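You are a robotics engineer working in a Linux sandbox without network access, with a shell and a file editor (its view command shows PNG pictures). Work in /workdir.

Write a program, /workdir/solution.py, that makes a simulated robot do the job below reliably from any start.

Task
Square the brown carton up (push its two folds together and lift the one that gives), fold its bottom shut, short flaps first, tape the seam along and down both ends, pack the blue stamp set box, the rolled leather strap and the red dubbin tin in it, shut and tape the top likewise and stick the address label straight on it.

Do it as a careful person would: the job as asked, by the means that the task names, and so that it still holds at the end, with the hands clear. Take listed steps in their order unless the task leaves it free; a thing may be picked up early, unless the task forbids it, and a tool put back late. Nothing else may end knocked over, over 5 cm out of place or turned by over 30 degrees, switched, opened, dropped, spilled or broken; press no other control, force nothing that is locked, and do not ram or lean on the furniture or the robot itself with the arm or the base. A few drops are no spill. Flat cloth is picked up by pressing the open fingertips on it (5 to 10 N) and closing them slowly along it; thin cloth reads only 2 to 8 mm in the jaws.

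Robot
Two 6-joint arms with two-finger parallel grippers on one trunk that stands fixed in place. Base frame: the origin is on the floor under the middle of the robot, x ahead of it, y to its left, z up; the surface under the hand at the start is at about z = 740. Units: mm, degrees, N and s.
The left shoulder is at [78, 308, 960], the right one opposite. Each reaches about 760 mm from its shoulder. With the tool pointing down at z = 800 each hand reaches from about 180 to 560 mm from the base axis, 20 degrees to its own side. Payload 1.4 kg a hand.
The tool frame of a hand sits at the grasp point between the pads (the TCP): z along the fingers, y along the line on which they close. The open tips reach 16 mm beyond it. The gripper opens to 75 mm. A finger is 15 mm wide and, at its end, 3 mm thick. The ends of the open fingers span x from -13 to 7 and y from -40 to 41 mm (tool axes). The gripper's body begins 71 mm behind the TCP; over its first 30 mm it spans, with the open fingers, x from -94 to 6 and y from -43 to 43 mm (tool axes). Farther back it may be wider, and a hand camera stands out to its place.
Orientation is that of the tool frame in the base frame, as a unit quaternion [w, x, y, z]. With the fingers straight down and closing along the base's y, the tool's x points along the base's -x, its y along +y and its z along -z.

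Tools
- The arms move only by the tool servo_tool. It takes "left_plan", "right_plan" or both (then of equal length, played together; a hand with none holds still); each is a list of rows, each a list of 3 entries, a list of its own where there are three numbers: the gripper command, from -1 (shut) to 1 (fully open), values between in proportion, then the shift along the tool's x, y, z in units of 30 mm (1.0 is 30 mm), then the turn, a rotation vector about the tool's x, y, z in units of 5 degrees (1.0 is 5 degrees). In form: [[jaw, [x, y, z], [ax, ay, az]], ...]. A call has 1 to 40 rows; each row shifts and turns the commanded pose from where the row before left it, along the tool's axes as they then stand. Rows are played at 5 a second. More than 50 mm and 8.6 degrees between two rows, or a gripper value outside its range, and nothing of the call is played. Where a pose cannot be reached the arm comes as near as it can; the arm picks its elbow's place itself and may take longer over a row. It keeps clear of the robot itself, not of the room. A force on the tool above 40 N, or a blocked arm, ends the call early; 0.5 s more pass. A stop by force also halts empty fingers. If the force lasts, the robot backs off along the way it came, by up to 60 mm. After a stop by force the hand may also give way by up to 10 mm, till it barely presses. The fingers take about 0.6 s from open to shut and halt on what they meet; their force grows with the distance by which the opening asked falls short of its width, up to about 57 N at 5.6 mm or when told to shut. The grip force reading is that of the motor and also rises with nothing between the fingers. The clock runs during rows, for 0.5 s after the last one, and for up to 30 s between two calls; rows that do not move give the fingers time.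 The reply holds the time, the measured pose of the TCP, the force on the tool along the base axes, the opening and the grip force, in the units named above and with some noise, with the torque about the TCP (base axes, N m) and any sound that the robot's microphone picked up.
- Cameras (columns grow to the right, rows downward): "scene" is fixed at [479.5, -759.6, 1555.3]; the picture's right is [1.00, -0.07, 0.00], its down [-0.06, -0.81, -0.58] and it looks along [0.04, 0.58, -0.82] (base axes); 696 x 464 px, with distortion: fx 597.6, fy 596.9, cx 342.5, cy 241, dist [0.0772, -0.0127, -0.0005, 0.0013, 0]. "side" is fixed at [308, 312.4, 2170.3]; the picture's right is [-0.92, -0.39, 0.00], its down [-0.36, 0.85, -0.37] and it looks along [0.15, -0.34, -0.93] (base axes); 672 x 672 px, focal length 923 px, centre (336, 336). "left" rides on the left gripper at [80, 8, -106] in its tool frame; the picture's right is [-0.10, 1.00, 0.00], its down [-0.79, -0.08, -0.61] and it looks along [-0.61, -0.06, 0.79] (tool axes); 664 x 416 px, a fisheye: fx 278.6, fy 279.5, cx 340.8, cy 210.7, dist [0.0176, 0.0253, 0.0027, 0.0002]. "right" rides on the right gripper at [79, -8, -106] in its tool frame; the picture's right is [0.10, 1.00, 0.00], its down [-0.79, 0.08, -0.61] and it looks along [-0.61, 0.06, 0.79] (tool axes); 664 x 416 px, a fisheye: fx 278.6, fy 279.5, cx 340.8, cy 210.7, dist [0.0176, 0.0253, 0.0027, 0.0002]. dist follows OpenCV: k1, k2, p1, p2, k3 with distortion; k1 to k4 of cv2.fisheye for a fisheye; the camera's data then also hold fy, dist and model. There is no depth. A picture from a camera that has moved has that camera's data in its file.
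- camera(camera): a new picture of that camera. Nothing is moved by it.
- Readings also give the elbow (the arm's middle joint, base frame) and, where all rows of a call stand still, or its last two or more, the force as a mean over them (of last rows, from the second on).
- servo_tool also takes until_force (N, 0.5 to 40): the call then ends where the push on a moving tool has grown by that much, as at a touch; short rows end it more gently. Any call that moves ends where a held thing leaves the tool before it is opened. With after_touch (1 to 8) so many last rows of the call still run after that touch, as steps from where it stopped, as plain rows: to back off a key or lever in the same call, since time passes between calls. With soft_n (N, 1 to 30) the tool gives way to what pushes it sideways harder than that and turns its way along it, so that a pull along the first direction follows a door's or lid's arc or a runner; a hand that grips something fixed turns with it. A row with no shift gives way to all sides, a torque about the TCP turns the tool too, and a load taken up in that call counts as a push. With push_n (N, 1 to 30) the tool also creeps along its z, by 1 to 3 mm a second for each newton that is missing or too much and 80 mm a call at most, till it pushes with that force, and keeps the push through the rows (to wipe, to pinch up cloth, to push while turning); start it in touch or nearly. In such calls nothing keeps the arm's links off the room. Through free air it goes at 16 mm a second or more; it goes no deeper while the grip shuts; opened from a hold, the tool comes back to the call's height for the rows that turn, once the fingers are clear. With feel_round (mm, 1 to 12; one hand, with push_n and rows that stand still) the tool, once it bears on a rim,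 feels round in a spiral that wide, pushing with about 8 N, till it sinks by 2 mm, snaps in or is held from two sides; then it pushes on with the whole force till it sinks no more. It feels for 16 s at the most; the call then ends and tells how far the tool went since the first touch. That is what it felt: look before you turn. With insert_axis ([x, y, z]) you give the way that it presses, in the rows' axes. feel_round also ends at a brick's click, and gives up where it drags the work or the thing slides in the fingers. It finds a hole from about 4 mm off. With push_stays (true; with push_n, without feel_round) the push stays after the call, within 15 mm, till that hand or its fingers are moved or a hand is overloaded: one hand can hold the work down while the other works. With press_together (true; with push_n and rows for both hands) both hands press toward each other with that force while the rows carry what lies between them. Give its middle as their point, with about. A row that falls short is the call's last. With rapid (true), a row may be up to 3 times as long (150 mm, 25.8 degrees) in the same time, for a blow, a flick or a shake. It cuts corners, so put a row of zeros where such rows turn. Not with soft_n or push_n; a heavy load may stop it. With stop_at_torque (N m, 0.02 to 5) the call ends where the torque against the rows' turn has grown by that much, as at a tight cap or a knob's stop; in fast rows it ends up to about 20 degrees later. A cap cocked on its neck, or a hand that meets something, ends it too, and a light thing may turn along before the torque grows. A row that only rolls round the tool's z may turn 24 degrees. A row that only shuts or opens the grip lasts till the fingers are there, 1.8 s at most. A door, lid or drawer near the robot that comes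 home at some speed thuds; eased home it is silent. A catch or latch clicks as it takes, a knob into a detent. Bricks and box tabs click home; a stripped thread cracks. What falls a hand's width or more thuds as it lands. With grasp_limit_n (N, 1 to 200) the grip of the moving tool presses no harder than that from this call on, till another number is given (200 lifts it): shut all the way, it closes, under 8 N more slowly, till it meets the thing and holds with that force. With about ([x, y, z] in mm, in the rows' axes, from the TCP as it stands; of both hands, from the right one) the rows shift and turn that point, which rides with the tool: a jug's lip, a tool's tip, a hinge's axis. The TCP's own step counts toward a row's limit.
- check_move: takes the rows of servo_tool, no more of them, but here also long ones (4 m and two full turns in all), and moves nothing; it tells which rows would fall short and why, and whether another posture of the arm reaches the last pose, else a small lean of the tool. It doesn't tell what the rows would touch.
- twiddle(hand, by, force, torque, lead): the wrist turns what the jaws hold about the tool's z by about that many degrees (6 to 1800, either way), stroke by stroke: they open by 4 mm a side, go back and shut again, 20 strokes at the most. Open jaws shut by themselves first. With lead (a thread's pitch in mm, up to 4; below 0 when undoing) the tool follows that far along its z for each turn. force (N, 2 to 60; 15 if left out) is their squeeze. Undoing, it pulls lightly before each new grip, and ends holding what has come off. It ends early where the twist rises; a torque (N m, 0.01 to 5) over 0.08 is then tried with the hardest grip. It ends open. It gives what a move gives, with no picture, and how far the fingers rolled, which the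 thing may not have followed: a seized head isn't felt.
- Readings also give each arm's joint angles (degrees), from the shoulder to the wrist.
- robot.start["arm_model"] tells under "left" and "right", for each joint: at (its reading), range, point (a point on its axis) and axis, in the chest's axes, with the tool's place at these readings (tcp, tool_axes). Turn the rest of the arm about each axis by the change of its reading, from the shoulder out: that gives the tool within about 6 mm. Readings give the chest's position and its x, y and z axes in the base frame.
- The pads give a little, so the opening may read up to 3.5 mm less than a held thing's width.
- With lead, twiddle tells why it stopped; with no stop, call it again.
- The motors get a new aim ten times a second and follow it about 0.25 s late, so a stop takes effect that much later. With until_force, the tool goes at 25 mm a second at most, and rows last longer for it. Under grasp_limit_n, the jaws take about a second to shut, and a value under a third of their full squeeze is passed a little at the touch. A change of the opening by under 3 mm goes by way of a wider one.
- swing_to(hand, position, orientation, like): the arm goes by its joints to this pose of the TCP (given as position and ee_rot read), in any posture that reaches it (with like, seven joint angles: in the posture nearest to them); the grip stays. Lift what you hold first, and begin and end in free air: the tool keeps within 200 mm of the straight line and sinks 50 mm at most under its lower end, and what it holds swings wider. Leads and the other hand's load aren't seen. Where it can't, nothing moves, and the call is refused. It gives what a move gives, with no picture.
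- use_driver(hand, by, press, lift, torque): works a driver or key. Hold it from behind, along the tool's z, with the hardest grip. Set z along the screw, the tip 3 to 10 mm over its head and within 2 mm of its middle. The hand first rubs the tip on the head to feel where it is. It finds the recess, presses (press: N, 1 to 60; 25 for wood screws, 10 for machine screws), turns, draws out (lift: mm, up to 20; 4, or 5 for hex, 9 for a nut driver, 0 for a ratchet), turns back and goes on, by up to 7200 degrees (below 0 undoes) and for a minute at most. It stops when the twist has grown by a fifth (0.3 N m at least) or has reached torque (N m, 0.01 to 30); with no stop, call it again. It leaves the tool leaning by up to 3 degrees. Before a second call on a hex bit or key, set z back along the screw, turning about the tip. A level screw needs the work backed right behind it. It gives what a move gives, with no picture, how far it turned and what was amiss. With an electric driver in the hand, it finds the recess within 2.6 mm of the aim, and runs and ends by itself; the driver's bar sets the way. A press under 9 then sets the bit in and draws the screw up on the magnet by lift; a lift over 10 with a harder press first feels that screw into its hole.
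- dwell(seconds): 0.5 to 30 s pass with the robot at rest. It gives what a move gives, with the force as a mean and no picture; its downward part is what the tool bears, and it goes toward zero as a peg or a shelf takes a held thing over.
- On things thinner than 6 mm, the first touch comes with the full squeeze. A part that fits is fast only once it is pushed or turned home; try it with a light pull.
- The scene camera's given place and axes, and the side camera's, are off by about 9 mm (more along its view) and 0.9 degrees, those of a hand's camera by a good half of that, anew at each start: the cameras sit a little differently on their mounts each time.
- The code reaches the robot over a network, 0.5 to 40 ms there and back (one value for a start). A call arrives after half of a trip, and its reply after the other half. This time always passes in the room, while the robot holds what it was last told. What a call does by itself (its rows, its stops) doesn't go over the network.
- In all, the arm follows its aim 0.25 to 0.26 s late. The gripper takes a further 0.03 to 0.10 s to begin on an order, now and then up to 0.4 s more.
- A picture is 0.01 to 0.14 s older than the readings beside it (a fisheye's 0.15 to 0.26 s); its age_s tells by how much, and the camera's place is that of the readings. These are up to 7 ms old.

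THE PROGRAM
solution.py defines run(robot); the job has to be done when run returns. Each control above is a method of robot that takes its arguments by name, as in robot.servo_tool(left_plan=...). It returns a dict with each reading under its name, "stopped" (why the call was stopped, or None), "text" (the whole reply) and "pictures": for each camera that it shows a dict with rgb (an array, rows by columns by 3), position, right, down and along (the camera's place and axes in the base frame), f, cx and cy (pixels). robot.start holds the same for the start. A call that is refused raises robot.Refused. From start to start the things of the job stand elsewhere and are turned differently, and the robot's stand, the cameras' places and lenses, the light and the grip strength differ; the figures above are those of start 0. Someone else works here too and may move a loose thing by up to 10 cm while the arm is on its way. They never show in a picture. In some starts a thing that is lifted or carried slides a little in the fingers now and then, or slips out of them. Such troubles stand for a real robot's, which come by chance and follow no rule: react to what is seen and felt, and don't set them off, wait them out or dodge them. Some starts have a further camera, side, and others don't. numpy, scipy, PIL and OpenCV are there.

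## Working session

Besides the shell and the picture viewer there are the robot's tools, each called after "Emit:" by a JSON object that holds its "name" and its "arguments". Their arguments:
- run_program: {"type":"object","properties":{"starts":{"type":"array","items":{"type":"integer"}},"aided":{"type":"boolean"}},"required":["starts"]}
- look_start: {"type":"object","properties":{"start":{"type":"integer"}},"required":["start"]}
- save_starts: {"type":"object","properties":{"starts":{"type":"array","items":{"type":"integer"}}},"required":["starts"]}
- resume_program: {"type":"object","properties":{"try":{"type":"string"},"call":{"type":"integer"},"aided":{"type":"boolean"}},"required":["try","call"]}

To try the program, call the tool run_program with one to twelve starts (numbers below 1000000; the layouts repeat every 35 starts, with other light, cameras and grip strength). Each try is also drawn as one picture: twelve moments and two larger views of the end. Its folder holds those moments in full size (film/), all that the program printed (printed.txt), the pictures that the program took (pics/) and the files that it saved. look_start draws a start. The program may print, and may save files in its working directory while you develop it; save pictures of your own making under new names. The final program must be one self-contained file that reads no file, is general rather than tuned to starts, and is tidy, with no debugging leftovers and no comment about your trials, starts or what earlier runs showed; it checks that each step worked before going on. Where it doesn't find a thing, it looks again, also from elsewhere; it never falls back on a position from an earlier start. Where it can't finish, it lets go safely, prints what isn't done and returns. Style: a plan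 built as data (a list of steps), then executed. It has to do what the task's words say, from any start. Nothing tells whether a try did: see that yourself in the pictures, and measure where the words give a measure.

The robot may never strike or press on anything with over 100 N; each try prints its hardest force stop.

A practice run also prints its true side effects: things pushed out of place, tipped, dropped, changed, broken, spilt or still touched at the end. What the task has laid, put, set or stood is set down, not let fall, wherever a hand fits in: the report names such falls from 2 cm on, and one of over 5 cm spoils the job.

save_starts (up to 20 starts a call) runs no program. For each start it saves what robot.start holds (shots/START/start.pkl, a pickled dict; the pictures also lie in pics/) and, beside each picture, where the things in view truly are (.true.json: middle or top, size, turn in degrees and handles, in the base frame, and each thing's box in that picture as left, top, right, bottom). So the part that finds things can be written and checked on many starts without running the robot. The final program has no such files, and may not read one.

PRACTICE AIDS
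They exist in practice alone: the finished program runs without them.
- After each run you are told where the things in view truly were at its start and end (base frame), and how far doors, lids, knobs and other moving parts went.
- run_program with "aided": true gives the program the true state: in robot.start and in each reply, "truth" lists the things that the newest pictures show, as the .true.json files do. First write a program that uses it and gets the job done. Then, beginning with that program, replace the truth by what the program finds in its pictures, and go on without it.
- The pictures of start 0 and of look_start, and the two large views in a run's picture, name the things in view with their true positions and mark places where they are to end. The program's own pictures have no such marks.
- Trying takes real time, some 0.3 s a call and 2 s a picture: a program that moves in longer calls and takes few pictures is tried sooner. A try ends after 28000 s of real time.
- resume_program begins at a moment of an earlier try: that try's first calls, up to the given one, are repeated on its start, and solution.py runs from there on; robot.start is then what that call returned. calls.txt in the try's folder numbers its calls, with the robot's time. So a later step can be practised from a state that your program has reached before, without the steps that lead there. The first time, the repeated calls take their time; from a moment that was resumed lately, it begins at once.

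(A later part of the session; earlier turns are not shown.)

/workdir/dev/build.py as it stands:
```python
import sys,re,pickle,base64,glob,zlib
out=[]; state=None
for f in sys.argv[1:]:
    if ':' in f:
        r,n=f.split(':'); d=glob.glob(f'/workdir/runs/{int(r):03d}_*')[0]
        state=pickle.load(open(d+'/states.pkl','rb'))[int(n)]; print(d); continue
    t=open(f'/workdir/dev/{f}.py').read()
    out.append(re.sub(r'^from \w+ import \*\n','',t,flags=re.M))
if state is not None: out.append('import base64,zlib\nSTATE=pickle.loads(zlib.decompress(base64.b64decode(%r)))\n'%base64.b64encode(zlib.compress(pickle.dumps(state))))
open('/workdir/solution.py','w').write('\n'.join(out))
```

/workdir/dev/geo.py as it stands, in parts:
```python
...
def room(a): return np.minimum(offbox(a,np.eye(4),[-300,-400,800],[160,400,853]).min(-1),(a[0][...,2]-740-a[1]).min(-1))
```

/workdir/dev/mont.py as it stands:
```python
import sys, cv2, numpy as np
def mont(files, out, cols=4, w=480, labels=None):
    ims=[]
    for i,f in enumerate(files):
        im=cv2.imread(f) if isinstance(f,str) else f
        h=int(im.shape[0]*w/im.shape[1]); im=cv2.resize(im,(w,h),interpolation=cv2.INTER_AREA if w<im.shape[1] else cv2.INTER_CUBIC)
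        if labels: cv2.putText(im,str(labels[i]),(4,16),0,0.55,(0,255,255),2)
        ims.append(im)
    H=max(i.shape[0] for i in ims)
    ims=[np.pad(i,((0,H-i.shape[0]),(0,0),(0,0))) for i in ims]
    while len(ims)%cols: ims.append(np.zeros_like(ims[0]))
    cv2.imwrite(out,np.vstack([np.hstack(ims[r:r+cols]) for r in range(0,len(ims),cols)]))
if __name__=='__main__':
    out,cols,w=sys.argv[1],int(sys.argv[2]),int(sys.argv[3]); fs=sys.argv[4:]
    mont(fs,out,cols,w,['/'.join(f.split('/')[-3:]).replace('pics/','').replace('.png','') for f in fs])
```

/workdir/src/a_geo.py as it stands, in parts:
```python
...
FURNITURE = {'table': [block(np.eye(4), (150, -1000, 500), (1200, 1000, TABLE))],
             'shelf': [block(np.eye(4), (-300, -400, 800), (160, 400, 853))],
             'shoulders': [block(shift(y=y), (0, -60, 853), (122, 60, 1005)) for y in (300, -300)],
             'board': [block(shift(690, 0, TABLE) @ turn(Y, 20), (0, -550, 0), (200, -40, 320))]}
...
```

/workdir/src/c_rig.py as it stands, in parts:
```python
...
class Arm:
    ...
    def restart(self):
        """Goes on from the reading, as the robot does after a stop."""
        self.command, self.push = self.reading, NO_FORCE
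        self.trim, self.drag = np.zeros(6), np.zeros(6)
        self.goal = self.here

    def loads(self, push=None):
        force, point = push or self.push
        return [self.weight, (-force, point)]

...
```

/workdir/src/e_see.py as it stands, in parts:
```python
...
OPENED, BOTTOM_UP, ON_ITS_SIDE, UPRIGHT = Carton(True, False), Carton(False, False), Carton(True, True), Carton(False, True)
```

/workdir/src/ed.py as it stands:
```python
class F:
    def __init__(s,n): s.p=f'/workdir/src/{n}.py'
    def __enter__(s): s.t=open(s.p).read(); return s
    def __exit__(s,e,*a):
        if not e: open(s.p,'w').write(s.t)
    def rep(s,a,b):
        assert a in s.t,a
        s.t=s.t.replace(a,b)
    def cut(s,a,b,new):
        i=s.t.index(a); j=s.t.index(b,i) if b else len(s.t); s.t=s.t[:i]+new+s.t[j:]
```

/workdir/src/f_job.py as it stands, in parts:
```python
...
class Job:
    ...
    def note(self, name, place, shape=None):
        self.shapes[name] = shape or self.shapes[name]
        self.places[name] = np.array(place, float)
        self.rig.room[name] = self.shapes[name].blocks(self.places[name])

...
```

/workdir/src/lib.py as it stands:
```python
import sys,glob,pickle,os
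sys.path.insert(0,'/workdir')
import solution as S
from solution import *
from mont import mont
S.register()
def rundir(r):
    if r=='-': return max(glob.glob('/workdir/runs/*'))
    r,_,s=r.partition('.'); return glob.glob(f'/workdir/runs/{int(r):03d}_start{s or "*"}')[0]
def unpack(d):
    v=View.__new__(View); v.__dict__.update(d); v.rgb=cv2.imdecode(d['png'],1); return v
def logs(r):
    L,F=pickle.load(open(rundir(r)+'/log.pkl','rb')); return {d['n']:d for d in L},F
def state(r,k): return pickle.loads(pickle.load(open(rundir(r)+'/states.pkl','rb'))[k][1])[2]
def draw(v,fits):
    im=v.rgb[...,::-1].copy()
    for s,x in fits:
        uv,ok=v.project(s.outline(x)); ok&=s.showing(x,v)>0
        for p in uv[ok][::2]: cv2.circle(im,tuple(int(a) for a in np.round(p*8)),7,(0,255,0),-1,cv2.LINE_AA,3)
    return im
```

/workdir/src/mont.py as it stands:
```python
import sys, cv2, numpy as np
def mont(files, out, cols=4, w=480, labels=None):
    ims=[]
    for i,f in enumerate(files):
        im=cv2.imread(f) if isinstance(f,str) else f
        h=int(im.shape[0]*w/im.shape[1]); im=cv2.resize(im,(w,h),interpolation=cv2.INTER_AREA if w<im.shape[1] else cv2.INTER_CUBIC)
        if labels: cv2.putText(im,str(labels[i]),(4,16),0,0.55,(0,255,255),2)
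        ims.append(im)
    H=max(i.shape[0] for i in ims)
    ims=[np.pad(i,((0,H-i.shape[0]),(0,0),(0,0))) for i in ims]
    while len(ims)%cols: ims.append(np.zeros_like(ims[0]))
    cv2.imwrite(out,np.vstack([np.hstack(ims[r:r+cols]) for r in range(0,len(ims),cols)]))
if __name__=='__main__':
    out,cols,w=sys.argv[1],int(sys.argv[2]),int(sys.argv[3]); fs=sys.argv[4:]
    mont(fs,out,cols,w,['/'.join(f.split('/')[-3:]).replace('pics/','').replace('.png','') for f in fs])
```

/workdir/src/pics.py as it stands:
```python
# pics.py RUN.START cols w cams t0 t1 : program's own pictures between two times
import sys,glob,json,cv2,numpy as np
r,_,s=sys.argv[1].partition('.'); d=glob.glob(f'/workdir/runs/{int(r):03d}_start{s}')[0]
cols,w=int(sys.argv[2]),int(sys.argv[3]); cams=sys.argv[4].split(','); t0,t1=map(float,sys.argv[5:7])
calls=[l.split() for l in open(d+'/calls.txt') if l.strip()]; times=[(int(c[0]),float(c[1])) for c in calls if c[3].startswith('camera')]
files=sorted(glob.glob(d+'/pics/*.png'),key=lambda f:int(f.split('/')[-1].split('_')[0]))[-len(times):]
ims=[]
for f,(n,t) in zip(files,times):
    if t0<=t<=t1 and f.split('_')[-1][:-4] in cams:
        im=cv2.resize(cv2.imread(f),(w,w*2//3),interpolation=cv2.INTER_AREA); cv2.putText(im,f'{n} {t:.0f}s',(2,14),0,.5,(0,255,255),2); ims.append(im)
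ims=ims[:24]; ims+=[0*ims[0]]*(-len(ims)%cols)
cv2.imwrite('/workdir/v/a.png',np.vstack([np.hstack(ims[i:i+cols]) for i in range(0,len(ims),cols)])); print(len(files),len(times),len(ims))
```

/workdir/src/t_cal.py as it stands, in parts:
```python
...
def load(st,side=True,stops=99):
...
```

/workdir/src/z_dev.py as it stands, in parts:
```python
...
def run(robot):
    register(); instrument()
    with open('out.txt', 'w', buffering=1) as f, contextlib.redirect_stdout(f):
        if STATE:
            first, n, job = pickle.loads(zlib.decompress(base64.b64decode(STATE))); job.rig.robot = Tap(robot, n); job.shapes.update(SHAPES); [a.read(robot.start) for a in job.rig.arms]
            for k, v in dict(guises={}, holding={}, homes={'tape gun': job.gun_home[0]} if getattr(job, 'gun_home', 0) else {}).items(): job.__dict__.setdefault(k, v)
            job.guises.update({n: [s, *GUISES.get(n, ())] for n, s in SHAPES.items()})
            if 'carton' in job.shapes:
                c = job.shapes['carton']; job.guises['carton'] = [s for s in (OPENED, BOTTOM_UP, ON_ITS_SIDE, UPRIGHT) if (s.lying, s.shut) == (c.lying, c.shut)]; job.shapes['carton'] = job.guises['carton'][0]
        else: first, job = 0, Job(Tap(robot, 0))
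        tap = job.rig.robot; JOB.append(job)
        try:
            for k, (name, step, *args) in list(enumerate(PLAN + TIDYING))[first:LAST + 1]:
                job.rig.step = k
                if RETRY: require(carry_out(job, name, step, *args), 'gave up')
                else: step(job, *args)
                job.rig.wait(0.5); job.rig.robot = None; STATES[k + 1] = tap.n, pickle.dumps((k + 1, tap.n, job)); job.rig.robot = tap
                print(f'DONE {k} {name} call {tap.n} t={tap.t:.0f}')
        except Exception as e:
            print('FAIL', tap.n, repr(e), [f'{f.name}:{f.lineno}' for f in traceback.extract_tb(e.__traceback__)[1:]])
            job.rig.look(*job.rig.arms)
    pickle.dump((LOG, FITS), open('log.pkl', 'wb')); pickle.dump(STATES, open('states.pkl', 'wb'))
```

```bash
cd /workdir; cut -c1-220 runs/111_start1040/out.txt | tail -50; diff <(head -200 runs/111_start1040/calls.txt) <(head -200 runs/110_start1040/calls.txt) | head -8; uptime
```

```text
  see 235 tape gun 585,-459,118 ev 0,-36 7,-35 0,-73 7,-35 3,-35 NO
  see 235 tape gun 460,-623,-15 ev 0,-21 3,-30 0,-98 3,-30 6,-30 NO
  see 235 tape gun 546,-702,58 ev 30,-5 56,-25 15,-25 61,-25 32,-34 NO
  see 240 tape gun 578,-497,118 ev 2,-38 0,-34 0,-81 0,-34 3,-34 NO
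  see 240 tape gun 484,-610,35 ev 0,-30 0,-25 0,30 5,-25 0,-25 NO
  see 240 tape gun 542,-631,-10 ev 0,30 38,-33 29,-30 29,-33 23,-33 NO
  see 245 tape gun 584,-458,118 ev 0,-35 8,-35 0,-73 7,-35 5,-35 NO
  see 245 tape gun 465,-610,93 ev 0,-32 5,-25 0,-25 4,-31 5,-27 NO
  see 245 tape gun 715,-750,-5 ev 18,-16 59,-25 27,-7 71,-25 65,-25 NO
Could not tape the bottom: the tape gun is nowhere to be seen.
  see 256 tape gun 576,-473,123 ev 3,-34 5,-34 0,-70 3,-34 8,-34 NO
  see 256 tape gun 463,-598,93 ev 4,-30 15,-31 0,0 8,-25 5,-26 NO
  see 256 tape gun 298,-395,50 ev 13,-30 50,-30 21,-30 35,-33 37,-33 NO
  see 261 tape gun 587,-458,117 ev 0,-36 5,-35 0,-65 5,-35 5,-35 NO
  see 261 tape gun 467,-610,12 ev 3,-33 3,-30 0,30 0,-30 12,-30 NO
  see 261 tape gun 720,-749,-5 ev 30,-5 56,-25 42,30 61,-25 58,-25 NO
  see 266 tape gun 569,-498,114 ev 0,-37 0,-34 0,-84 3,-34 0,-33 NO
  see 266 tape gun 486,-608,137 ev 0,30 4,-25 0,0 5,-25 0,-25 NO
  see 266 tape gun 642,-744,-27 ev 20,30 35,-33 30,-30 31,-33 28,-33 NO
  see 271 tape gun 585,-458,116 ev 0,-35 6,-35 0,-75 6,-35 6,-35 NO
  see 271 tape gun 449,-609,83 ev 0,-31 5,-25 0,-33 0,-32 10,-25 NO
  see 271 tape gun 649,-770,-9 ev 11,-16 59,-25 25,-18 71,-25 52,-30 NO
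Could not tape the bottom: the tape gun is nowhere to be seen.
  see 282 tape gun 586,-468,113 ev 3,-34 5,-34 0,-71 3,-34 0,-34 NO
  see 282 tape gun 471,-609,47 ev 4,-30 16,-31 20,0 8,-25 5,-25 NO
  see 282 tape gun 680,-738,-5 ev 8,-30 47,-30 20,-25 38,-33 40,-30 NO
  see 287 tape gun 587,-458,117 ev 0,-36 7,-35 0,-73 5,-35 5,-35 NO
  see 287 tape gun 580,-607,77 ev 0,-32 3,-30 0,-86 6,-30 3,-30 NO
  see 287 tape gun 722,-749,-5 ev 20,-5 56,-25 38,30 61,-25 58,-25 NO
  see 292 tape gun 578,-497,118 ev 0,-38 0,-34 0,-84 0,-34 3,-34 NO
  see 292 tape gun 463,-597,181 ev 0,-30 0,-25 0,0 10,-25 0,-25 NO
  see 292 tape gun 663,-752,-38 ev 20,30 35,-33 30,-30 27,-33 24,-33 NO
  see 297 tape gun 582,-461,113 ev 0,-35 8,-35 0,-75 4,-35 5,-35 NO
  see 297 tape gun 464,-609,93 ev 0,-32 10,-25 0,-52 3,-32 5,-25 NO
  see 297 tape gun 644,-758,-28 ev 29,-5 63,-25 29,-7 71,-25 65,-25 NO
Could not tape the bottom: the tape gun is nowhere to be seen.
  see 308 tape gun 577,-474,122 ev 3,-34 6,-34 0,-76 3,-34 5,-34 NO
  see 308 tape gun 472,-608,47 ev 4,-30 17,-31 20,0 12,-25 5,-26 NO
  see 308 tape gun 380,-459,89 ev 4,-30 48,-30 20,-30 39,-33 31,-30 NO
  see 313 tape gun 589,-458,116 ev 0,-36 5,-35 0,-73 3,-35 5,-35 NO
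  see 313 tape gun 456,-618,146 ev 0,-32 3,-30 0,-25 3,-30 3,-30 NO
  see 313 tape gun 720,-749,-5 ev 33,-5 56,-25 38,30 56,-25 61,-25 NO
  see 318 tape gun 579,-497,117 ev 0,-39 0,-34 0,-84 0,-34 3,-34 NO
  see 318 tape gun 507,-608,-12 ev 0,-30 0,-25 0,0 4,-27 4,-25 NO
  see 318 tape gun 641,-743,-27 ev 20,30 35,-33 28,-30 36,-34 28,-33 NO
  see 323 tape gun 583,-458,113 ev 0,-35 6,-35 0,-73 2,-35 7,-35 NO
  see 323 tape gun 450,-603,88 ev 0,-31 9,-32 0,-66 3,-32 0,-25 NO
  see 323 tape gun 713,-750,-4 ev 18,-16 59,-25 27,-7 71,-25 65,-25 NO
Could not tape the bottom: the tape gun is nowhere to be seen.
FAIL 329 Failed('gave up') ['require:26']
4c4
< 4 3.6 s camera
---
> 4 3.7 s camera
7,23c7,23
< 7 6.4 s servo_tool
< 8 7.4 s dwell
< 9 7.5 s camera
 10:42:25 up 19:16,  0 users,  load average: 0.09, 0.15, 0.14
```

```bash
cd /workdir && grep -n "^def \|^# ---" src/f_job.py | sed -n 1,80p | tr '\n' ';' | cut -c1-2500; sed -n '/^# -* folding/,$p' src/f_job.py
```

```text
2:# ---------------------------------------------------------------------------------------------- looking about;22:def guises_of(name):;152:def survey(job):;166:# ----------------------------------------------------------------------------------- squaring and turning over;168:def clear_spot(job):;178:def upper_fold(angle):;190:def square_up(job):;198:def opening_paths(job, name, height):;229:def push_folds(job, name, height, force):;261:def lean_over(job, arc):;273:def stands_at(job, destination, within):;277:def put_carton(job, shape, destination, within=30):;288:def carrying_paths(job, shape, destination):;310:def carry_carton(job, shape, destination):;332:# ------------------------------------------------------------------------------------------------ the tape gun;341:def handle_grasps():;348:def ways_to_gun(T,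 grasps):;354:def take_gun(job, grasps):;375:def hold_gun(job, grasp):;380:def seat_of_gun(view, tool):;403:def check_gun(job):;408:def lay_gun(job, T):;420:def toppled(T):;425:def has_room(job, T):;431:def gun_rests(job):;439:def topple_gun(job):;451:def drag_gun(job):;476:def move_gun(job, target):;493:def bring_gun(job, target):;508:def shove_carton(job, distance):;524:def make_room(job):;541:def return_gun(job):;
```

```bash
cd /workdir && cut -c1-200 runs/111_start1040/out.txt | head -48; python3 src/pics.py 111.1040 4 330 scene,right 280 345 ; sed -n 332,545p src/f_job.py
```

```text
  see 48 flat carton 529,-39,-2 ev 60,78 
  see 48 tape gun 568,-460,20 ev 85,99 
  see 48 label 683,164,-7 ev 98,99 
  see 48 tray 266,-15,-1 ev 22,73 NO
  see 53 tray 476,200,-4 ev 79,80 
  see 53 stamp set box 522,196,-4 ev 86,99 
  see 53 dubbin tin 433,160,0 ev 84,85 
  see 53 leather strap 438,247,0 ev 98,95 
DONE 0 find the things call 54 t=79
  see 61 flat carton 529,-39,-2 ev 64,73 
  see 87 carton 457,-191,20,0,1,0,0,0 ev 65  | 452,-187,742 y-70 t0
DONE 1 square the carton up call 88 t=134
  see 93 tape gun 568,-459,20 ev 94,98 
  see 110 tape gun 404,-569,43 ev 76,92 
DONE 2 lay the tape gun ready call 111 t=157
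  see 118 carton 457,-191,20,0,1,0,1,1 ev 60  | 452,-187,742 y-70 t0
  see 125 carton 457,-191,20,0,1,0,1,1 ev 58  | 452,-187,742 y-70 t0
  see 142 carton 475,-241,27,0,0,0,0,0 ev 14 63  | 393,-275,876 y-62 t90
DONE 3 stand the carton bottom up call 143 t=203
  see 150 carton 475,-241,27,0,0,0,0,1 ev 64  | 393,-275,876 y-62 t90
  see 157 carton 474,-242,27,-1,-1,1,0,0 ev 68  | 393,-275,876 y-62 t90
  see 189 carton 485,-245,31,0,23,90,90,90 ev 55  | 404,-282,876 y-58 t90 babf=22 batf=2 ftf=2 lw=87
DONE 4 fold the bottom shut call 197 t=269
  see 203 carton 483,-244,31,2,90,90,90,90 ev 64  | 402,-284,876 y-58 t90 ftf=3 lw=87
  see 208 tape gun 404,-569,43 ev 95,97 
    217 STOP stopped in row 33 (right hand): the held thing left the tool; the commanded pose is now the measured one
Could not tape the bottom: the move was stopped: stopped in row 33 (right hand): the held thing left the tool; the commanded pose is now the measured one.
  see 230 tape gun 573,-474,123 ev 0,-34 3,-34 0,-70 6,-34 3,-34 NO
  see 230 tape gun 471,-609,47 ev 4,-30 12,-31 20,0 12,-25 5,-25 NO
  see 230 tape gun 680,-739,-5 ev 12,-30 48,-30 21,-25 38,-33 37,-30 NO
  see 235 tape gun 585,-459,118 ev 0,-36 7,-35 0,-73 7,-35 3,-35 NO
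  see 235 tape gun 460,-623,-15 ev 0,-21 3,-30 0,-98 3,-30 6,-30 NO
  see 235 tape gun 546,-702,58 ev 30,-5 56,-25 15,-25 61,-25 32,-34 NO
  see 240 tape gun 578,-497,118 ev 2,-38 0,-34 0,-81 0,-34 3,-34 NO
  see 240 tape gun 484,-610,35 ev 0,-30 0,-25 0,30 5,-25 0,-25 NO
  see 240 tape gun 542,-631,-10 ev 0,30 38,-33 29,-30 29,-33 23,-33 NO
  see 245 tape gun 584,-458,118 ev 0,-35 8,-35 0,-73 7,-35 5,-35 NO
  see 245 tape gun 465,-610,93 ev 0,-32 5,-25 0,-25 4,-31 5,-27 NO
  see 245 tape gun 715,-750,-5 ev 18,-16 59,-25 27,-7 71,-25 65,-25 NO
Could not tape the bottom: the tape gun is nowhere to be seen.
  see 256 tape gun 576,-473,123 ev 3,-34 5,-34 0,-70 3,-34 8,-34 NO
  see 256 tape gun 463,-598,93 ev 4,-30 15,-31 0,0 8,-25 5,-26 NO
  see 256 tape gun 298,-395,50 ev 13,-30 50,-30 21,-30 35,-33 37,-33 NO
  see 261 tape gun 587,-458,117 ev 0,-36 5,-35 0,-65 5,-35 5,-35 NO
  see 261 tape gun 467,-610,12 ev 3,-33 3,-30 0,30 0,-30 12,-30 NO
  see 261 tape gun 720,-749,-5 ev 30,-5 56,-25 42,30 61,-25 58,-25 NO
  see 266 tape gun 569,-498,114 ev 0,-37 0,-34 0,-84 3,-34 0,-33 NO
  see 266 tape gun 486,-608,137 ev 0,30 4,-25 0,0 5,-25 0,-25 NO
125 125 8
# ------------------------------------------------------------------------------------------------ the tape gun

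ROLLER = np.array([142.0, -51, 0])
GUN_BALLS = np.array([(x, -16, 0, 17) for x in range(-140, -30, 25)] + [(*p, 30) for p in circle(26, 0, 37, 11, 6)]
                     + [(105, -30, -10, 18), (140, -48, 14, 14), (140, -48, -14, 14)], float)
TAPING_GRASPS = shift(-42, -16.5, 0) @ aim(0, np.array([15]), 180)
GUN_STAND = spot(385, -605, 769, 42) @ shift(42, 16.5)


def handle_grasps():
    """Grasps on the handle from all sides, the best first."""
    along, pitch, roll, slant, side = every((0, 20, 55, -22), np.arange(-60, 61, 12), (0, 180), (0, 12, -12), (0, 90, 180, 270))
    grasps = shift(-64 - along, -16.5) @ turn(X, side + slant) @ aim(0, pitch, roll)
    return grasps[np.argsort(np.maximum(0.3 * along, -along) + 0.6 * np.abs(pitch - 1) + roll / 10 + 3 * np.abs(slant))]


def ways_to_gun(T, grasps):
    """The ways in to grasps on the gun as it lies at T, and what the hand must keep clear of."""
    head = [block(T[..., None, :, :], *GUN_BOUNDS[k:k + 2]) for k in (2, 4, 6)]
    return (T @ grasps)[..., None, :, :] @ shift(z=np.array([-75, -38, 0])), dict(opening=50, ignore=['tape gun'], also=head)


def take_gun(job, grasps):
    rig, arm = job.rig, job.right

    def come():
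        paths, context = ways_to_gun(job.frame('tape gun'), grasps)
        path = paths[rig.choose(arm, paths, np.arange(len(grasps)) * 30, **context)]
        rig.travel(arm, path[0], 60)
        return path
    path = job.approach('tape gun', [arm], come)
    rig.move({arm: path[1]}, step=20, settle=1)
    rig.move({arm: path[2]}, step=15, settle=2)
    require(norm(arm.astray) < 9, 'the hand does not get round the handle')
    rig.jaws({arm: 0})
    if not 15 < arm.width < 40:
        rig.jaws({arm: 60})
        raise Failed('the tape gun is not in the hand')
    hold_gun(job, inv(job.frame('tape gun')) @ path[-1])
    job.homes.setdefault('tape gun', job.frame('tape gun'))
    rig.move({arm: shift(z=45) @ arm.goal}, step=10)


def hold_gun(job, grasp):
    job.hold(job.right, 'tape gun', grasp, GUN_BALLS)
    job.right.weight = -4.2 * Z, apply(inv(grasp), (15, 0, 0))


def seat_of_gun(view, tool):
    """The taping grasp as it now is, from the outline of the red disc in the tape roll."""
    view.arms = NOTHING
    red = cv2.morphologyEx((study(view).colours['red'] > 0).astype(np.uint8), cv2.MORPH_OPEN, np.ones((7, 7)))
    outlines = cv2.findContours(red, cv2.RETR_EXTERNAL, cv2.CHAIN_APPROX_NONE)[0]
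    require(outlines, 'the tape gun is not in the hand')
    disc, slid = cv2.convexHull(max(outlines, key=cv2.contourArea)), np.zeros(4)

    def grasp(x):
        return TAPING_GRASPS[0] @ shift(*x[:3]) @ turn(Y, x[3])

    def pixels(x):
        return view.project(apply(tool @ inv(grasp(x)), circle(37, 23.5, 37, 11, 60)))[0]

    def misfit(x):
        return np.r_[[cv2.pointPolygonTest(disc, tuple(uv), True) for uv in pixels(x)[shown]], x / (5, 1.5, 1, 8)]
    for _ in range(3):
        shown = pixels(slid)[:, 1] > 12
        slid = least_squares(lambda x: misfit(x - 100), slid + 100, loss='soft_l1', diff_step=1e-3).x - 100
    require(shown.sum() > 10 and np.median(np.abs(misfit(slid))) < 2 and norm(slid) < 30, 'the tape gun sits askew')
    return grasp(slid)


def check_gun(job):
    arm = job.right
    hold_gun(job, seat_of_gun(job.rig.look(arm, fixed=False)[0], arm.here))


def lay_gun(job, T):
    rig, arm = job.rig, job.right
    down = T @ job.grasp[arm]
    rig.travel(arm, shift(z=45) @ down, step=30, settle=1)
    rig.move({arm: shift(z=1) @ down}, step=8)
    require(arm.width > 15, 'the tape gun has slipped out')
    job.shapes['tape gun'] = max(job.guises['tape gun'], key=lambda shape: shape.tilt[2, :3] @ T[2, :3])
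    job.let_go(arm)
    rig.jaws({arm: 50})
    rig.move({arm: down @ shift(z=-70)}, step=20)


def toppled(T):
    """Where a gun that stands on its edge comes to lie when it is tipped onto the right side."""
    return spot(*(origin(T) - 75 * T[..., :3, 2])[..., :2].T, 769, yaw_of(T))


def has_room(job, T):
    """Whether the gun would be well on the table there, and clear of the carton."""
    clear = off_blocks(carry(T, GUN_BALLS), job.rig.room['carton']).min(-1) > 25
    return clear & (np.abs(origin(T)[..., :2] - (495, -540)) < (105, 110)).all(-1)


def gun_rests(job):
    """Free places for the gun on its way, the best kind first: lying, standing on its edge, and upside down."""
    places = vec(*every((440, 470, 500, 530), (-600, -560, -520), np.arange(0, 360, 20)))
    lying, standing, upturned = (T[has_room(job, T)] for T in (shape.frame(places) for shape in guises_of('tape gun')[:3]))
    standing = standing[has_room(job, toppled(standing))]
    return lying, standing, shift(z=7) @ standing @ turn(X, -8), upturned


def topple_gun(job):
    """Tips a standing gun onto its side. The fingertip rises as it pushes, or the gun would only slide."""
    rig, arm, T = job.rig, job.right, job.frame('tape gun')
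    tips = pose(apply(T, (37, 11, 0)) + np.outer([22, 22, 58, 115], Z) + np.outer([60, 30, -35, -25], T[:3, 2]))
    paths = tips @ (aim(*every(np.arange(-120, 121, 30), (10, 25, 40, 55), (0, 90, -90))) @ BY_TIP)[:, None]
    path = paths[rig.choose(arm, paths, 80 * paths[:, 0, :3, 2] @ (T[:3, 2] + Z), opening=0, ignore=['tape gun'])]
    rig.travel(arm, path[0], 0, settle=1)
    job.note('tape gun', job.places['tape gun'] - 50 * T[:3, 2] * [1, 1, 0])
    rig.move({arm: path[1:]}, step=6)
    job.watch(arm, origin(toppled(T)), 330)


def drag_gun(job):
    """Pulls the gun nearer by its roller or, if that is down on the table, by its roll."""
    rig, arm, T = job.rig, job.right, job.frame('tape gun')
    around, lean, roll, veer, length = every(np.arange(0, 360, 10), (0, 15, -15), (0, 180), (0, 15, 30, 50, -25), (100, 60))
    hub, radius = (ROLLER, 0) if T[2, 1] < 0 else ((37, 11, 0), 46)
    if abs(T[2, 2]) < 0.5:
        grasps = T @ pose(hub) @ turn(Z, around) @ shift(radius) @ aim(180, 90 + lean, roll + 90)
    else:
        grasps = pose(apply(T, ROLLER) + 12 * Z) @ aim(around, 35 + lean, roll)
    way = heading(origin(GUN_STAND) - origin(T)) + veer
    stops = pose(vec(length * cos(way), length * sin(way), 3)[:, None] * [[0], [0], [1], [1]])
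    paths = stops @ grasps[:, None] @ shift(z=np.array([-50, 0, 0, -50]))
    own = rig.gaps(arm, arm.joints(paths[:, :2]), 75, touching=6).min((1, 2))
    cost = np.abs(lean) / 2 + np.abs(veer) / 5 - length / 3 - 5 * np.minimum(own + 8, 0)
    inward = (sin(way) > 0) | (T[1, 3] + length * sin(way) > -570)  # not toward the end of the table
    path = paths[inward][rig.choose(arm, paths[inward], cost[inward], opening=75, ignore=['tape gun'])]
    rig.travel(arm, path[0], 75, settle=2)
    rig.move({arm: path[1]}, settle=1)
    rig.jaws({arm: 0}, force=20)
    rig.move({arm: path[2]}, step=8)
    rig.jaws({arm: 75})
    rig.move({arm: path[3]})
    job.note('tape gun', job.places['tape gun'] + change(path[1], path[2])[:3] * [1, 1, 0])


def move_gun(job, target):
    """Lays the gun down at the target or, if one grasp will not do, on the way there."""
    rig, arm = job.rig, job.right
    paths, context = ways_to_gun(job.frame('tape gun'), handle_grasps())
    ease = rig.rate(arm, np.concatenate([paths, shift(z=45) @ paths[:, -1:]], 1), **context)
    grasps = handle_grasps()[ease > np.clip(ease.max() - 5, -10, 2)][:40]
    for rests in (target[None], *gun_rests(job)):
        down = (rests[:, None] @ grasps)[:, :, None]
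        ease = rig.rate(arm, np.concatenate([down, shift(z=45) @ down, down @ shift(z=-70)], 2), opening=50, ignore=['tape gun'])
        if (ease > 2).any():
            merit = np.where(ease > 2, np.minimum(ease, 10) - 2 * np.arange(len(grasps)), -np.inf).max(1)
            best = np.argmax(merit - np.abs(wrap(yaw_of(rests) - yaw_of(target))) / 5)
            take_gun(job, grasps[ease[best] > 2])
            return lay_gun(job, rests[best])
    drag_gun(job)


def bring_gun(job, target):
    """Gets the gun to the target from wherever it lies or has fallen."""
    for _ in range(10):
        job.find_again('tape gun')
        T = job.frame('tape gun')
        if norm(change(T, target) * [1, 1, 1, 2, 2, 2]) < 25:
            return
        if abs(T[2, 2]) < 0.5 and has_room(job, toppled(T)):
            topple_gun(job)
        else:
            move_gun(job, target)
        job.find('tape gun', [job.right])
    raise Failed('the tape gun does not stay where it is laid')


def shove_carton(job, distance):
    """Pushes the carton along its seam by the right end wall, and turns it toward the way that it stands for work."""
    rig, right, box = job.rig, job.right, job.frame('carton')
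    swing = np.clip(WORK[2] - yaw_of(box), -distance / 5, distance / 5)
    boxes = box @ shift(y=distance * np.array([0, 0, 1, 1])) @ turn(Z, swing * np.array([0, 0, 1, 1]))
    lean, pitch = (a[:, None] for a in every((0, 15, 30, 45), (0, 12, 25)))
    paths = boxes @ shift(0, -LONG - np.array([30, 7, 7, 36]), 38 - 40 * sin(lean)) @ turn(Y, -lean) @ aim(90, pitch, 180) @ BY_TIP
    panels = [(boxes @ inv(box) @ T, halves) for T, halves in rig.room['carton']]
    path = paths[rig.choose(right, paths, lean[:, 0] / 3, opening=75, touching=14, graze=12, ignore=['carton'], also=panels, other=NOTHING)]
    job.rest(job.left)
    rig.travel(right, path[0], 75, settle=1)
    rig.move({right: path[1:3]}, {right: 2.5 * box[:3, 1]}, step=8)
    rig.move({right: path[3]}, {right: NO_FORCE})
    job.note('carton', np.r_[origin(boxes[-1])[:2], yaw_of(boxes[-1]), job.places['carton'][3:]])


def make_room(job):
    """Moves the shut carton until both hands reach all of its top and the tape gun's own place is free."""
    room, distances = job.rig.room, np.arange(0, 200, 10)
    for _ in range(4):
        job.find_carton()
        box = job.frame('carton')
        ways = pose(np.outer(distances, box[:3, 1]))
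        gaps = off_blocks(carry(inv(ways) @ job.homes['tape gun'], GUN_BALLS), room['carton']).min(-1)
        walls = carry(ways @ box, np.pad(rim(WIDE, LONG, -45).reshape(-1, 3), ((0, 0), (0, 1))))
        beyond = off_blocks(walls, room['tray'] + room['label']).min(-1)
        distance = distances[np.argmax(np.minimum(gaps, 50) + np.minimum(origin(ways @ box)[:, 1], -225) + 5 * np.minimum(beyond, 20))]
        if distance <= 20:
            return
        shove_carton(job, distance)
    raise Failed('the carton does not slide')


def return_gun(job):
    for home in job.homes.values():
        require(off_blocks(carry(home, GUN_BALLS), job.rig.room['carton']).min() > 10, 'the carton is in the way')
        bring_gun(job, home)
```

View /workdir/v/a.png

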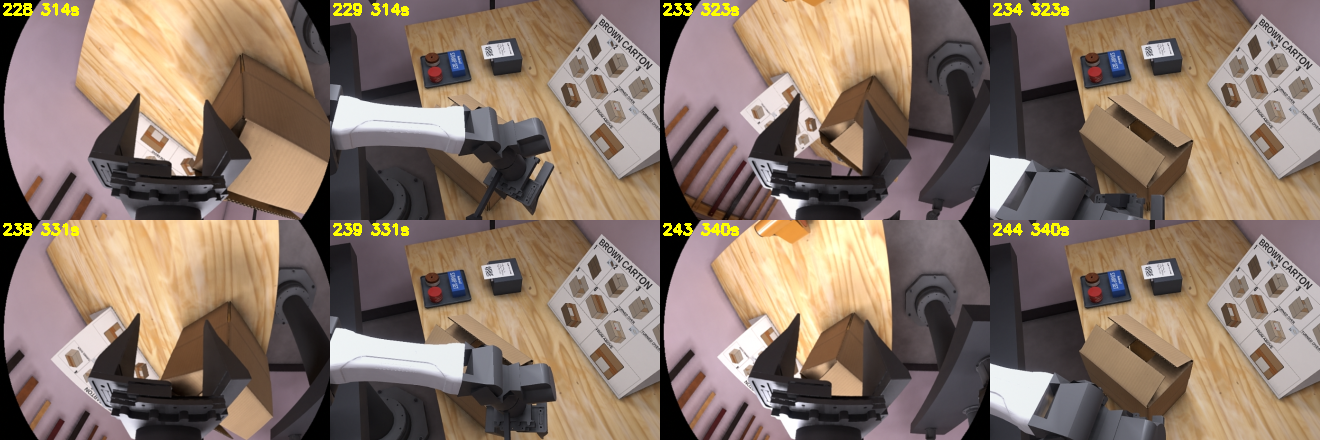

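```bash
cd /workdir && cat > /tmp/q.py <<'E'
import sys; sys.path.insert(0,'/workdir/src')
from lib import *
L,F=logs('111')
for n,e in L.items():
    if 200<n<250 and 'red tape gun' in e['truth']: print(n,e['name'],{k:v for k,v in e['truth']['red tape gun'].items() if k in('centre','yaw','tilt')})
ims=[unpack(L[n]).rgb[...,::-1] for n in (245,243,208)]
cv2.imwrite('v/a.png',np.hstack([cv2.resize(i,(int(i.shape[1]*440/i.shape[0]),440)) for i in ims]))
print(FURNITURE['table'])
E
python3 /tmp/q.py; sed -n 1,150p src/f_job.py; sed -n 209,226p runs/111_start1040/calls.txt | tr '\n' ';'
```

```text
206 right {'centre': [402.0, -563.0, 769.0], 'yaw': 44.0, 'tilt': 0}
207 scene {'centre': [402.0, -563.0, 769.0], 'yaw': 44.0, 'tilt': 0}
208 side {'centre': [402.0, -563.0, 769.0], 'yaw': 44.0, 'tilt': 0}
228 right {'centre': [557.0, -707.0, 776.0], 'yaw': 120.0, 'tilt': 106}
229 scene {'centre': [557.0, -707.0, 776.0], 'yaw': 120.0, 'tilt': 106}
230 side {'centre': [557.0, -707.0, 776.0], 'yaw': 120.0, 'tilt': 106}
233 right {'centre': [557.0, -707.0, 776.0], 'yaw': 120.0, 'tilt': 106}
234 scene {'centre': [557.0, -707.0, 776.0], 'yaw': 120.0, 'tilt': 106}
235 side {'centre': [557.0, -707.0, 776.0], 'yaw': 120.0, 'tilt': 106}
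238 right {'centre': [557.0, -707.0, 776.0], 'yaw': 120.0, 'tilt': 106}
239 scene {'centre': [557.0, -707.0, 776.0], 'yaw': 120.0, 'tilt': 106}
240 side {'centre': [557.0, -707.0, 776.0], 'yaw': 120.0, 'tilt': 106}
243 right {'centre': [557.0, -707.0, 776.0], 'yaw': 120.0, 'tilt': 106}
244 scene {'centre': [557.0, -707.0, 776.0], 'yaw': 120.0, 'tilt': 106}
245 side {'centre': [557.0, -707.0, 776.0], 'yaw': 120.0, 'tilt': 106}
[(array([[  1.,   0.,   0., 675.],
       [  0.,   1.,   0.,   0.],
       [  0.,   0.,   1., 620.],
       [  0.,   0.,   0.,   1.]]), array([ 525., 1000.,  120.]))]
from e_see import *
# ---------------------------------------------------------------------------------------------- looking about

# Stops of the left and right hand: x, y, z, yaw, pitch, roll.
SURVEY = [((330, 200, 960, 0, 0, 0), (330, -330, 960, 0, 0, 0)), ((380, 200, 900, 0, 0, 45), (400, -300, 900, 0, 0, -45)),
          ((380, 220, 900, 0, 0, -50), (400, -300, 900, 0, 0, 60)), ((420, 280, 920, 25, 25, 0), (420, -130, 930, 35, 10, 0)),
          ((470, 220, 930, 0, 25, 0), (470, -230, 1000, 60, 35, 0)), ((480, 150, 900, 0, 45, 60), (500, -300, 920, 30, 35, -70)),
          ((400, 80, 930, -30, 10, 0), (480, -420, 920, -10, 25, 0)), ((480, -70, 950, -45, 35, 0), (330, -520, 950, -20, 0, 0)),
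          ((450, -30, 920, -90, 30, 0), (380, -500, 920, -75, 30, 0)), ((440, -150, 990, -60, 45, 0), (440, -560, 940, -10, 22, 0)),
          ((480, -80, 960, -60, 40, -50), (400, -480, 880, 0, 0, 90))]
# Where a thing is sought when it is not where it was last seen: the middle and the reach of (x, y, yaw).
HAUNTS = {'flat carton': ((450, -130, 0), (200, 240, 35)), 'tape gun': ((500, -520, 10), (230, 260, 70)),
          'label': ((570, 110, -10), (200, 240, 55)), 'tray': ((400, 120, 0), (200, 240, 30)),
          'stamp set box': ((440, 20, 0), (230, 380, 90)), 'dubbin tin': ((420, 20, 0), (230, 380, 0)),
          'leather strap': ((420, 20, 0), (230, 380, 0))}
WORK = np.array([475.0, -240, 27])  # where both hands reach all round the carton
TURNING = np.array([465.0, -275, 8])
PACKING = np.array([472.0, -274, 28])
SIGHT = turn(Y, 16) @ shift(-80, 0, 106)  # the tool, from a line of sight that passes the fingers


def guises_of(name):
    return [SHAPES[name], *GUISES.get(name, ())]


class Job:
    """The rig, and what is known about the things on the table."""

    def __init__(self, robot):
        self.rig = Rig(robot)
        self.left, self.right = self.rig.arms
        self.shapes, self.places = dict(SHAPES), {}
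        self.guises = {name: [shape] for name, shape in dict(SHAPES, carton=OPENED).items()}  # how each thing may be lying
        self.holding, self.grasp, self.homes = {}, {}, {}

    def note(self, name, place, shape=None):
        self.shapes[name] = shape or self.shapes[name]
        self.places[name] = np.array(place, float)
        self.rig.room[name] = self.shapes[name].blocks(self.places[name])

    def frame(self, name):
        return self.shapes[name].frame(self.places[name])

    def hold(self, arm, name, grasp, body):
        self.holding[arm], self.grasp[arm], arm.held = name, grasp, carry(inv(grasp), body)
        self.guises[name] = guises_of(name)
        self.rig.room.pop(name, None)

    def let_go(self, arm):
        """Notes that what a hand held now lies under it."""
        name, T = self.holding.pop(arm), arm.here @ inv(self.grasp[arm])
        arm.held, arm.weight = NOTHING, NO_FORCE
        self.note(name, np.r_[origin(T)[:2], yaw_of(T)])

    def behind_carton(self, points, eyes):
        line = points[..., None, :] + unit(eyes - points)[..., None, :] * np.arange(20, 320, 12)[:, None]
        return off_blocks(vec(*np.moveaxis(line, -1, 0), 6), self.rig.room.get('carton', [])).min(-1) < 0

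    def rest(self, arm):
        self.rig.travel(arm, shift(290, 400 if arm is self.left else -450, 980) @ aim(0, 10))

    def watch(self, arm, target, distance=260, slant=20, side=0 * Z, away_from=None):
        """Turns a hand's camera on a point: from near where the hand is, from one side, or from well away from a place."""
        yaw, pitch, roll, share = every(np.arange(-120, 121, 15), slant + np.array([0, -12, 12, 24]), (0, -40, 40), (1, 0.85, 1.2))
        eyes = pose(target) @ aim(yaw, pitch, roll) @ shift(z=-distance * share)
        poses = eyes @ SIGHT
        cost = norm(arm.joints(poses) - arm.q) / 12 + np.abs(pitch - slant) / 4 + np.abs(share - 1) * 20
        cost += 30 * self.behind_carton(target, origin(eyes)) + 150 * (eyes[:, :3, 2] @ side)
        if away_from is not None:
            cost -= np.minimum(norm(origin(poses) - away_from), 200) / 8
        self.rig.travel(arm, poses[self.rig.choose(arm, poses[:, None], cost, opening=75)], None if arm.held.size else 75)

    def match(self, shape, views, guess, reach, tries):
        """Fits a shape in the views that show most of where it may be. Gives how sure the fit is, and the place."""
        def best(points):
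            return sorted(views, key=lambda v: -np.multiply(*v.sample(v.open, points[None])).mean())[:6]
        if tries > 400:
            area = patch(*(guess[:2] + np.outer(np.linspace(-1, 1, 5), reach[:2])).T, TABLE + 30)
            guess, reach = shape.fit(best(area), guess, reach, tries), np.minimum(reach, 15)
        corners = shape.outline(guess)[:, 0]
        views = [v for v in best(corners) if isinstance(shape, Carton) or not self.behind_carton(corners.mean(0), origin(v.T))]
        if not views:
            return 0, guess
        place = shape.fit(views, guess, reach)
        edges, colour = shape.evidence(place, views)
        return min(1.5 * edges, colour) if shape.marks else edges, place

    def search(self, name, views, guess, reach, tries=400, least=0.42):
        """Tells whether a thing is within reach of a guessed place, and notes where."""
        best = least
        for shape in self.guises[name]:
            sureness, place = self.match(shape, views, np.array(guess, float), np.array(reach, float), tries)
            if sureness > best:
                self.note(name, place, shape)
                best = sureness
            if best > 0.8:
                break
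        return best > least

    def zones(self, name):
        """Where to seek a thing, the likeliest place first: a guess, a reach and a number of tries for each."""
        before = self.places.get(name)
        if name == 'carton':
            zones = [(before, (25, 25, 10, 12, 6, 6, 6, 6), 400), (before, (120, 120, 35, 12, 3, 3, 3, 3), 3000)]
            if self.shapes[name] is OPENED:
                return zones + [(np.r_[before[:3], 45, np.zeros(4)], (120, 150, 35, 45, 0, 0, 0, 0), 3000)]
            return zones + [(before, (30, 30, 12, 6, 60, 60, 60, 60), 3000)]
        middle, wide = HAUNTS[name]
        spin = 180 if len(self.guises[name]) > 1 else wide[2]
        near = [(before, np.minimum(wide, (20, 20, 8)), 400), (before, (130, 130, spin), 3000)]
        return near * (before is not None) + [(middle, (*wide[:2], spin), 3000)]

    def find(self, name, arms, views=None):
        """Looks for a thing where it was, then wherever it may be, then from elsewhere. Tells how far it has moved."""
        before, zones = self.places.get(name), self.zones(name)
        for attempt in range(4):
            views = views or [study(v) for v in self.rig.look(*arms)]
            if any(self.search(name, views, *zone) for zone in zones):
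                moved = self.places[name] - (self.places[name] if before is None else before)
                return norm(moved[:3] * [1, 1, 2])
            target = zones[-1 if attempt > 1 else 0][0][:2]
            for arm in arms if attempt < 3 else ():
                self.watch(arm, np.r_[target, TABLE + 40], 360, 30, away_from=origin(arm.goal))
            views = None
        raise Failed(f'the {name} is nowhere to be seen')

    def find_again(self, name):
        """Looks for a thing if it has been lost, and then straight at where it seems to be, for how it lies."""
        if name not in self.rig.room:
            arm = self.left if self.places[name][1] > 0 else self.right
            self.watch(arm, np.r_[self.places[name][:2], TABLE + 40], 300, 10)
            self.find(name, [arm])
            self.watch(arm, np.r_[self.places[name][:2], TABLE + 40], 300, 10)
            self.search(name, [study(v) for v in self.rig.look(arm)], self.places[name], (90, 90, 180), 3000)

    def approach(self, name, arms, go):
        """Lets go() bring the hands up to a thing until the thing proves to be still in its place. Gives what go() gives."""
        for _ in range(4):
            go()
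            ready = [arm.goal for arm in arms]
            if self.find(name, arms) < 10 and all(arm.goal is T for arm, T in zip(arms, ready)):
                return go()
        raise Failed(f'the {name} keeps moving')

    def find_carton(self):
        for arm in self.rig.arms:
            self.watch(arm, origin(self.frame('carton')), 380, 45)
        self.find('carton', self.rig.arms)
        return self.places['carton']

209 280.0 s servo_tool;210 281.2 s servo_tool;211 281.9 s servo_tool;212 283.0 s servo_tool;213 283.8 s servo_tool;214 284.5 s servo_tool;215 286.3 s servo_tool;216 287.8 s servo_tool;217 295.9 s servo_tool;218 297.5 s dwell;219 299.4 s servo_tool;220 300.1 s swing_to;221 303.1 s servo_tool;222 304.6 s dwell;223 306.6 s servo_tool;224 307.3 s swing_to;225 311.3 s servo_tool;226 313.3 s servo_tool;
```

View /workdir/v/a.png

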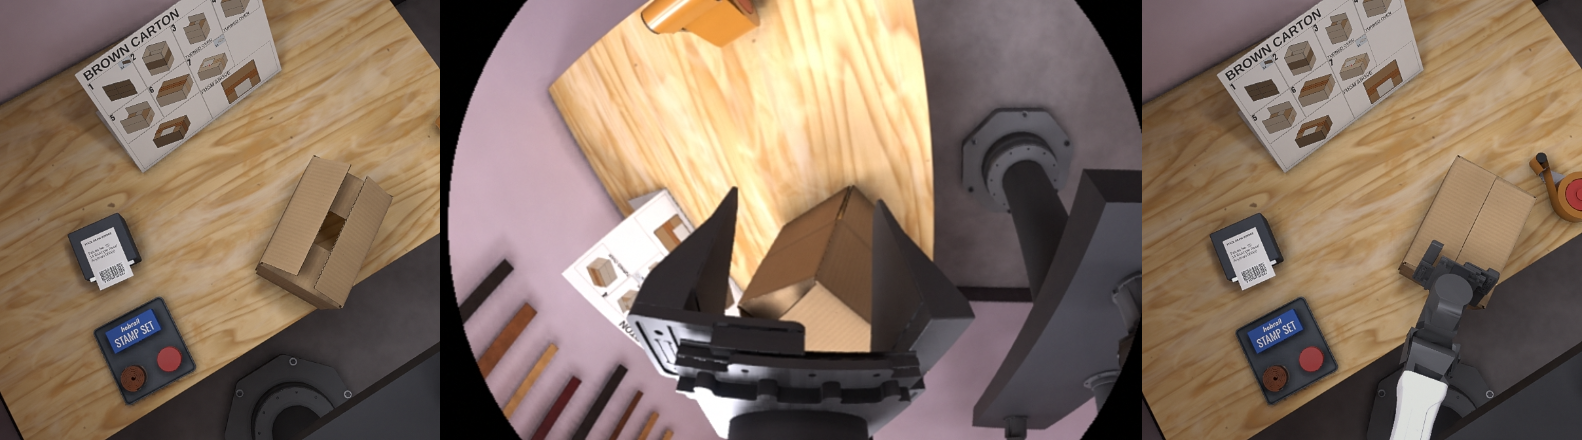

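```bash
cd /workdir && sed -n '/^# -* taping/,/^# -* packing/p' src/g_job.py
```

```text
(no output)
```

```bash
cd /workdir && cat src/build.py; cat > /tmp/q.py <<'E'
import sys; sys.path.insert(0,'/workdir/src')
from lib import *
d=rundir('111'); St=pickle.load(open(d+'/states.pkl','rb'))
k,n,job=pickle.loads(St[3][1])
job.note('carton',(447,-216,27,0,90,90,90,90),UPRIGHT)
for t in ('stamp set box','dubbin tin','leather strap'): del job.rig.room[t]
job.fresh=True
St[14]=(629,pickle.dumps((14,629,job))); pickle.dump(St,open(d+'/states.pkl','wb'))
E
python3 /tmp/q.py; cd src; cat > _e.py <<'E'
from ed import *
with F('z_dev') as f:
    f.rep("""            if 'carton' in job.shapes:""","""            if job.__dict__.pop('fresh', 0):
                for a in job.rig.arms: a.restart(); a.adrift = True
            if 'carton' in job.shapes:""")
E
python3 _e.py; cd ..; python3 src/build.py from=111.1040:14 trace=14-15 film=scene,left,right last=14
```

```text
# build.py [final] [from=RUN[.START]:STEP] [last=K] [trace=a-b] [film=scene,side] [retry=1]
import sys,re,pickle,base64,glob,zlib
A=dict(a.partition('=')[::2] for a in sys.argv[1:])
mods=['a_geo','b_cam','c_rig','d_cal','e_see','f_job','g_job','h_plan']+([] if 'final' in A else ['z_dev'])
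t='\n\n'.join(re.sub(r'^from \w+ import \*\n','',open(f'/workdir/src/{m}.py').read(),flags=re.M) for m in mods)
if 'exp' in A: t+='\n'+open(f"/workdir/src/x_{A['exp']}.py").read()+f"\nPLAN[{A['from'].split(':')[1]}:]=[('exp',exp)];TIDYING.clear()\n"
if 'final' not in A:
    state=None
    for before,what in (("    require(heard.count('rip') > 8","'rips',heard.count('rip'),heard.count('snap')"),("    return seen & ~taped","'tape',I(seen),I(taped)"),("    return (shows & ~job.behind","'packed',view.n,int(shows.sum()),int((shows & ~job.behind_carton(points, origin(view.T))).sum())"),
        ("    require(sureness > 0.42, 'the label is not","'label',round(float(sureness),2),I(change(np.eye(4),inv(field)@STUCK_LABEL.frame(place)))")):
        if before in t: t=t.replace(before,f"    print('  spy',{what})\n"+before)
        else: print('no spy',before)
    if 'from' in A:
        r,k=A['from'].split(':'); r,_,s=r.partition('.'); d=glob.glob(f'/workdir/runs/{int(r):03d}_start{s or "*"}')[0]
        n,b=pickle.load(open(d+'/states.pkl','rb'))[int(k)]; state=base64.b64encode(zlib.compress(b)); print('resume',d.split('/')[-1],n)
    t+=f"\nSTATE={state!r}\nLAST={A.get('last',99)}\nTRACE={tuple(map(int,A.get('trace','-1--1'.replace('-1--1','99-99')).split('-')))}\nFILM={A.get('film','')!r}\nRETRY={A.get('retry',0)}\n"
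open('/workdir/solution.py','w').write(t); compile(t,'solution.py','exec')
resume 111_start1040 629
```

Emit:
{"name": "resume_program", "arguments": {"try": "110_start1040", "call": 629, "aided": true}}

```text
start 1040: the program ran to its end; ended at 915 s after 31 calls; force stops 0; side effects: winner label is still touched; picture: runs/112_start1040/film.png
truly, at the start (base frame, mm): brown carton middle [522.0, -31.0, 742.0], turned -92.0 degrees; blue stamp set box middle [514.0, 201.0, 762.0], turned -93.0 degrees; brown carton inside top [478.0, -30.0, 828.0], turned -92.0 degrees; rolled leather strap middle [428.0, 249.0, 760.0], turned -93.0 degrees; red dubbin tin middle [423.0, 164.0, 764.0], turned -93.0 degrees; address label middle [673.0, 170.0, 815.0], turned -97.0 degrees; brown carton front bottom flap middle [428.0, -28.0, 742.0], turned to 0.0 degrees (shut 90.0, open 0.0); brown carton left bottom flap middle [433.0, 7.0, 749.0], turned to 0.0 degrees (shut 90.0, open 0.0); brown carton back bottom flap middle [423.0, -198.0, 752.0], turned to 0.0 degrees (shut 90.0, open 0.0); brown carton right bottom flap middle [426.0, -233.0, 745.0], turned to -0.0 degrees (shut 90.0, open 0.0); brown carton left wall middle [523.0, 4.0, 749.0], turned to 2.0 degrees (shut 90.0, open 0.0); brown carton back wall middle [517.0, -201.0, 752.0], turned to 178.0 degrees (shut 90.0, open 0.0); brown carton right wall middle [516.0, -236.0, 745.0], turned to 2.0 degrees (shut 90.0, open 0.0); prize tray middle [468.0, 204.0, 746.0], turned -93.0 degrees; brown carton left top flap middle [613.0, 1.0, 749.0], turned to 0.0 degrees (shut 90.0, open 0.0); brown carton front top flap middle [616.0, -34.0, 742.0], turned to 0.0 degrees (shut 90.0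, open 0.0)
truly, at the end (base frame, mm): brown carton middle [519.0, -171.0, 792.0], turned -63.0 degrees; address label middle [717.0, 163.0, 891.0], turned -99.0 degrees; label feeder middle [699.0, 167.0, 777.0], turned -97.0 degrees; brown carton back top flap middle [403.0, -231.0, 843.0], turned to 90.1 degrees (shut 90.0, open 0.0); brown carton back wall middle [364.0, -250.0, 792.0], turned to 90.6 degrees (shut 90.0, open 0.0); brown carton right top flap middle [476.0, -281.0, 839.0], turned to 90.0 degrees (shut 90.0, open 0.0); brown carton left top flap middle [406.0, -140.0, 839.0], turned to 90.0 degrees (shut 90.0, open 0.0); brown carton front top flap middle [480.0, -190.0, 843.0], turned to 90.2 degrees (shut 90.0, open 0.0); prize tray middle [468.0, 204.0, 746.0], turned -93.0 degrees; brown carton right wall middle [496.0, -320.0, 792.0], turned to 89.4 degrees (shut 90.0, open 0.0); brown carton left wall middle [387.0, -102.0, 792.0], turned to 89.4 degrees (shut 90.0, open 0.0); brown carton right bottom flap middle [476.0, -281.0, 745.0], turned to 89.7 degrees (shut 90.0, open 0.0); red tape gun middle [407.0, -560.0, 769.0], turned 42.0 degrees
truly, parts that move: brown carton front bottom flap turns from 90 (shut) to 0 (open) degrees: 0 at the start, 0 to 90.3 on the way, 90 at the end; brown carton left bottom flap turns from 90 (shut) to 0 (open) degrees: 0 at the start, 0 to 95.3 on the way, 89.7 at the end; brown carton back bottom flap turns from 90 (shut) to 0 (open) degrees: 0 at the start, 0 to 90.3 on the way, 90 at the end; brown carton right bottom flap turns from 90 (shut) to 0 (open) degrees: -0 at the start, -0 to 102.1 on the way, 89.7 at the end; brown carton left wall turns from 90 (shut) to 0 (open) degrees: 2 at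 the start, 2 to 135 on the way, 89.4 at the end; brown carton back wall turns from 90 (shut) to 0 (open) degrees: 178 at the start, 45 to 178 on the way, 90.6 at the end; brown carton right wall turns from 90 (shut) to 0 (open) degrees: 2 at the start, 2 to 135 on the way, 89.4 at the end; brown carton left top flap turns from 90 (shut) to 0 (open) degrees: 0 at the start, 0 to 94.2 on the way, 90 at the end
```

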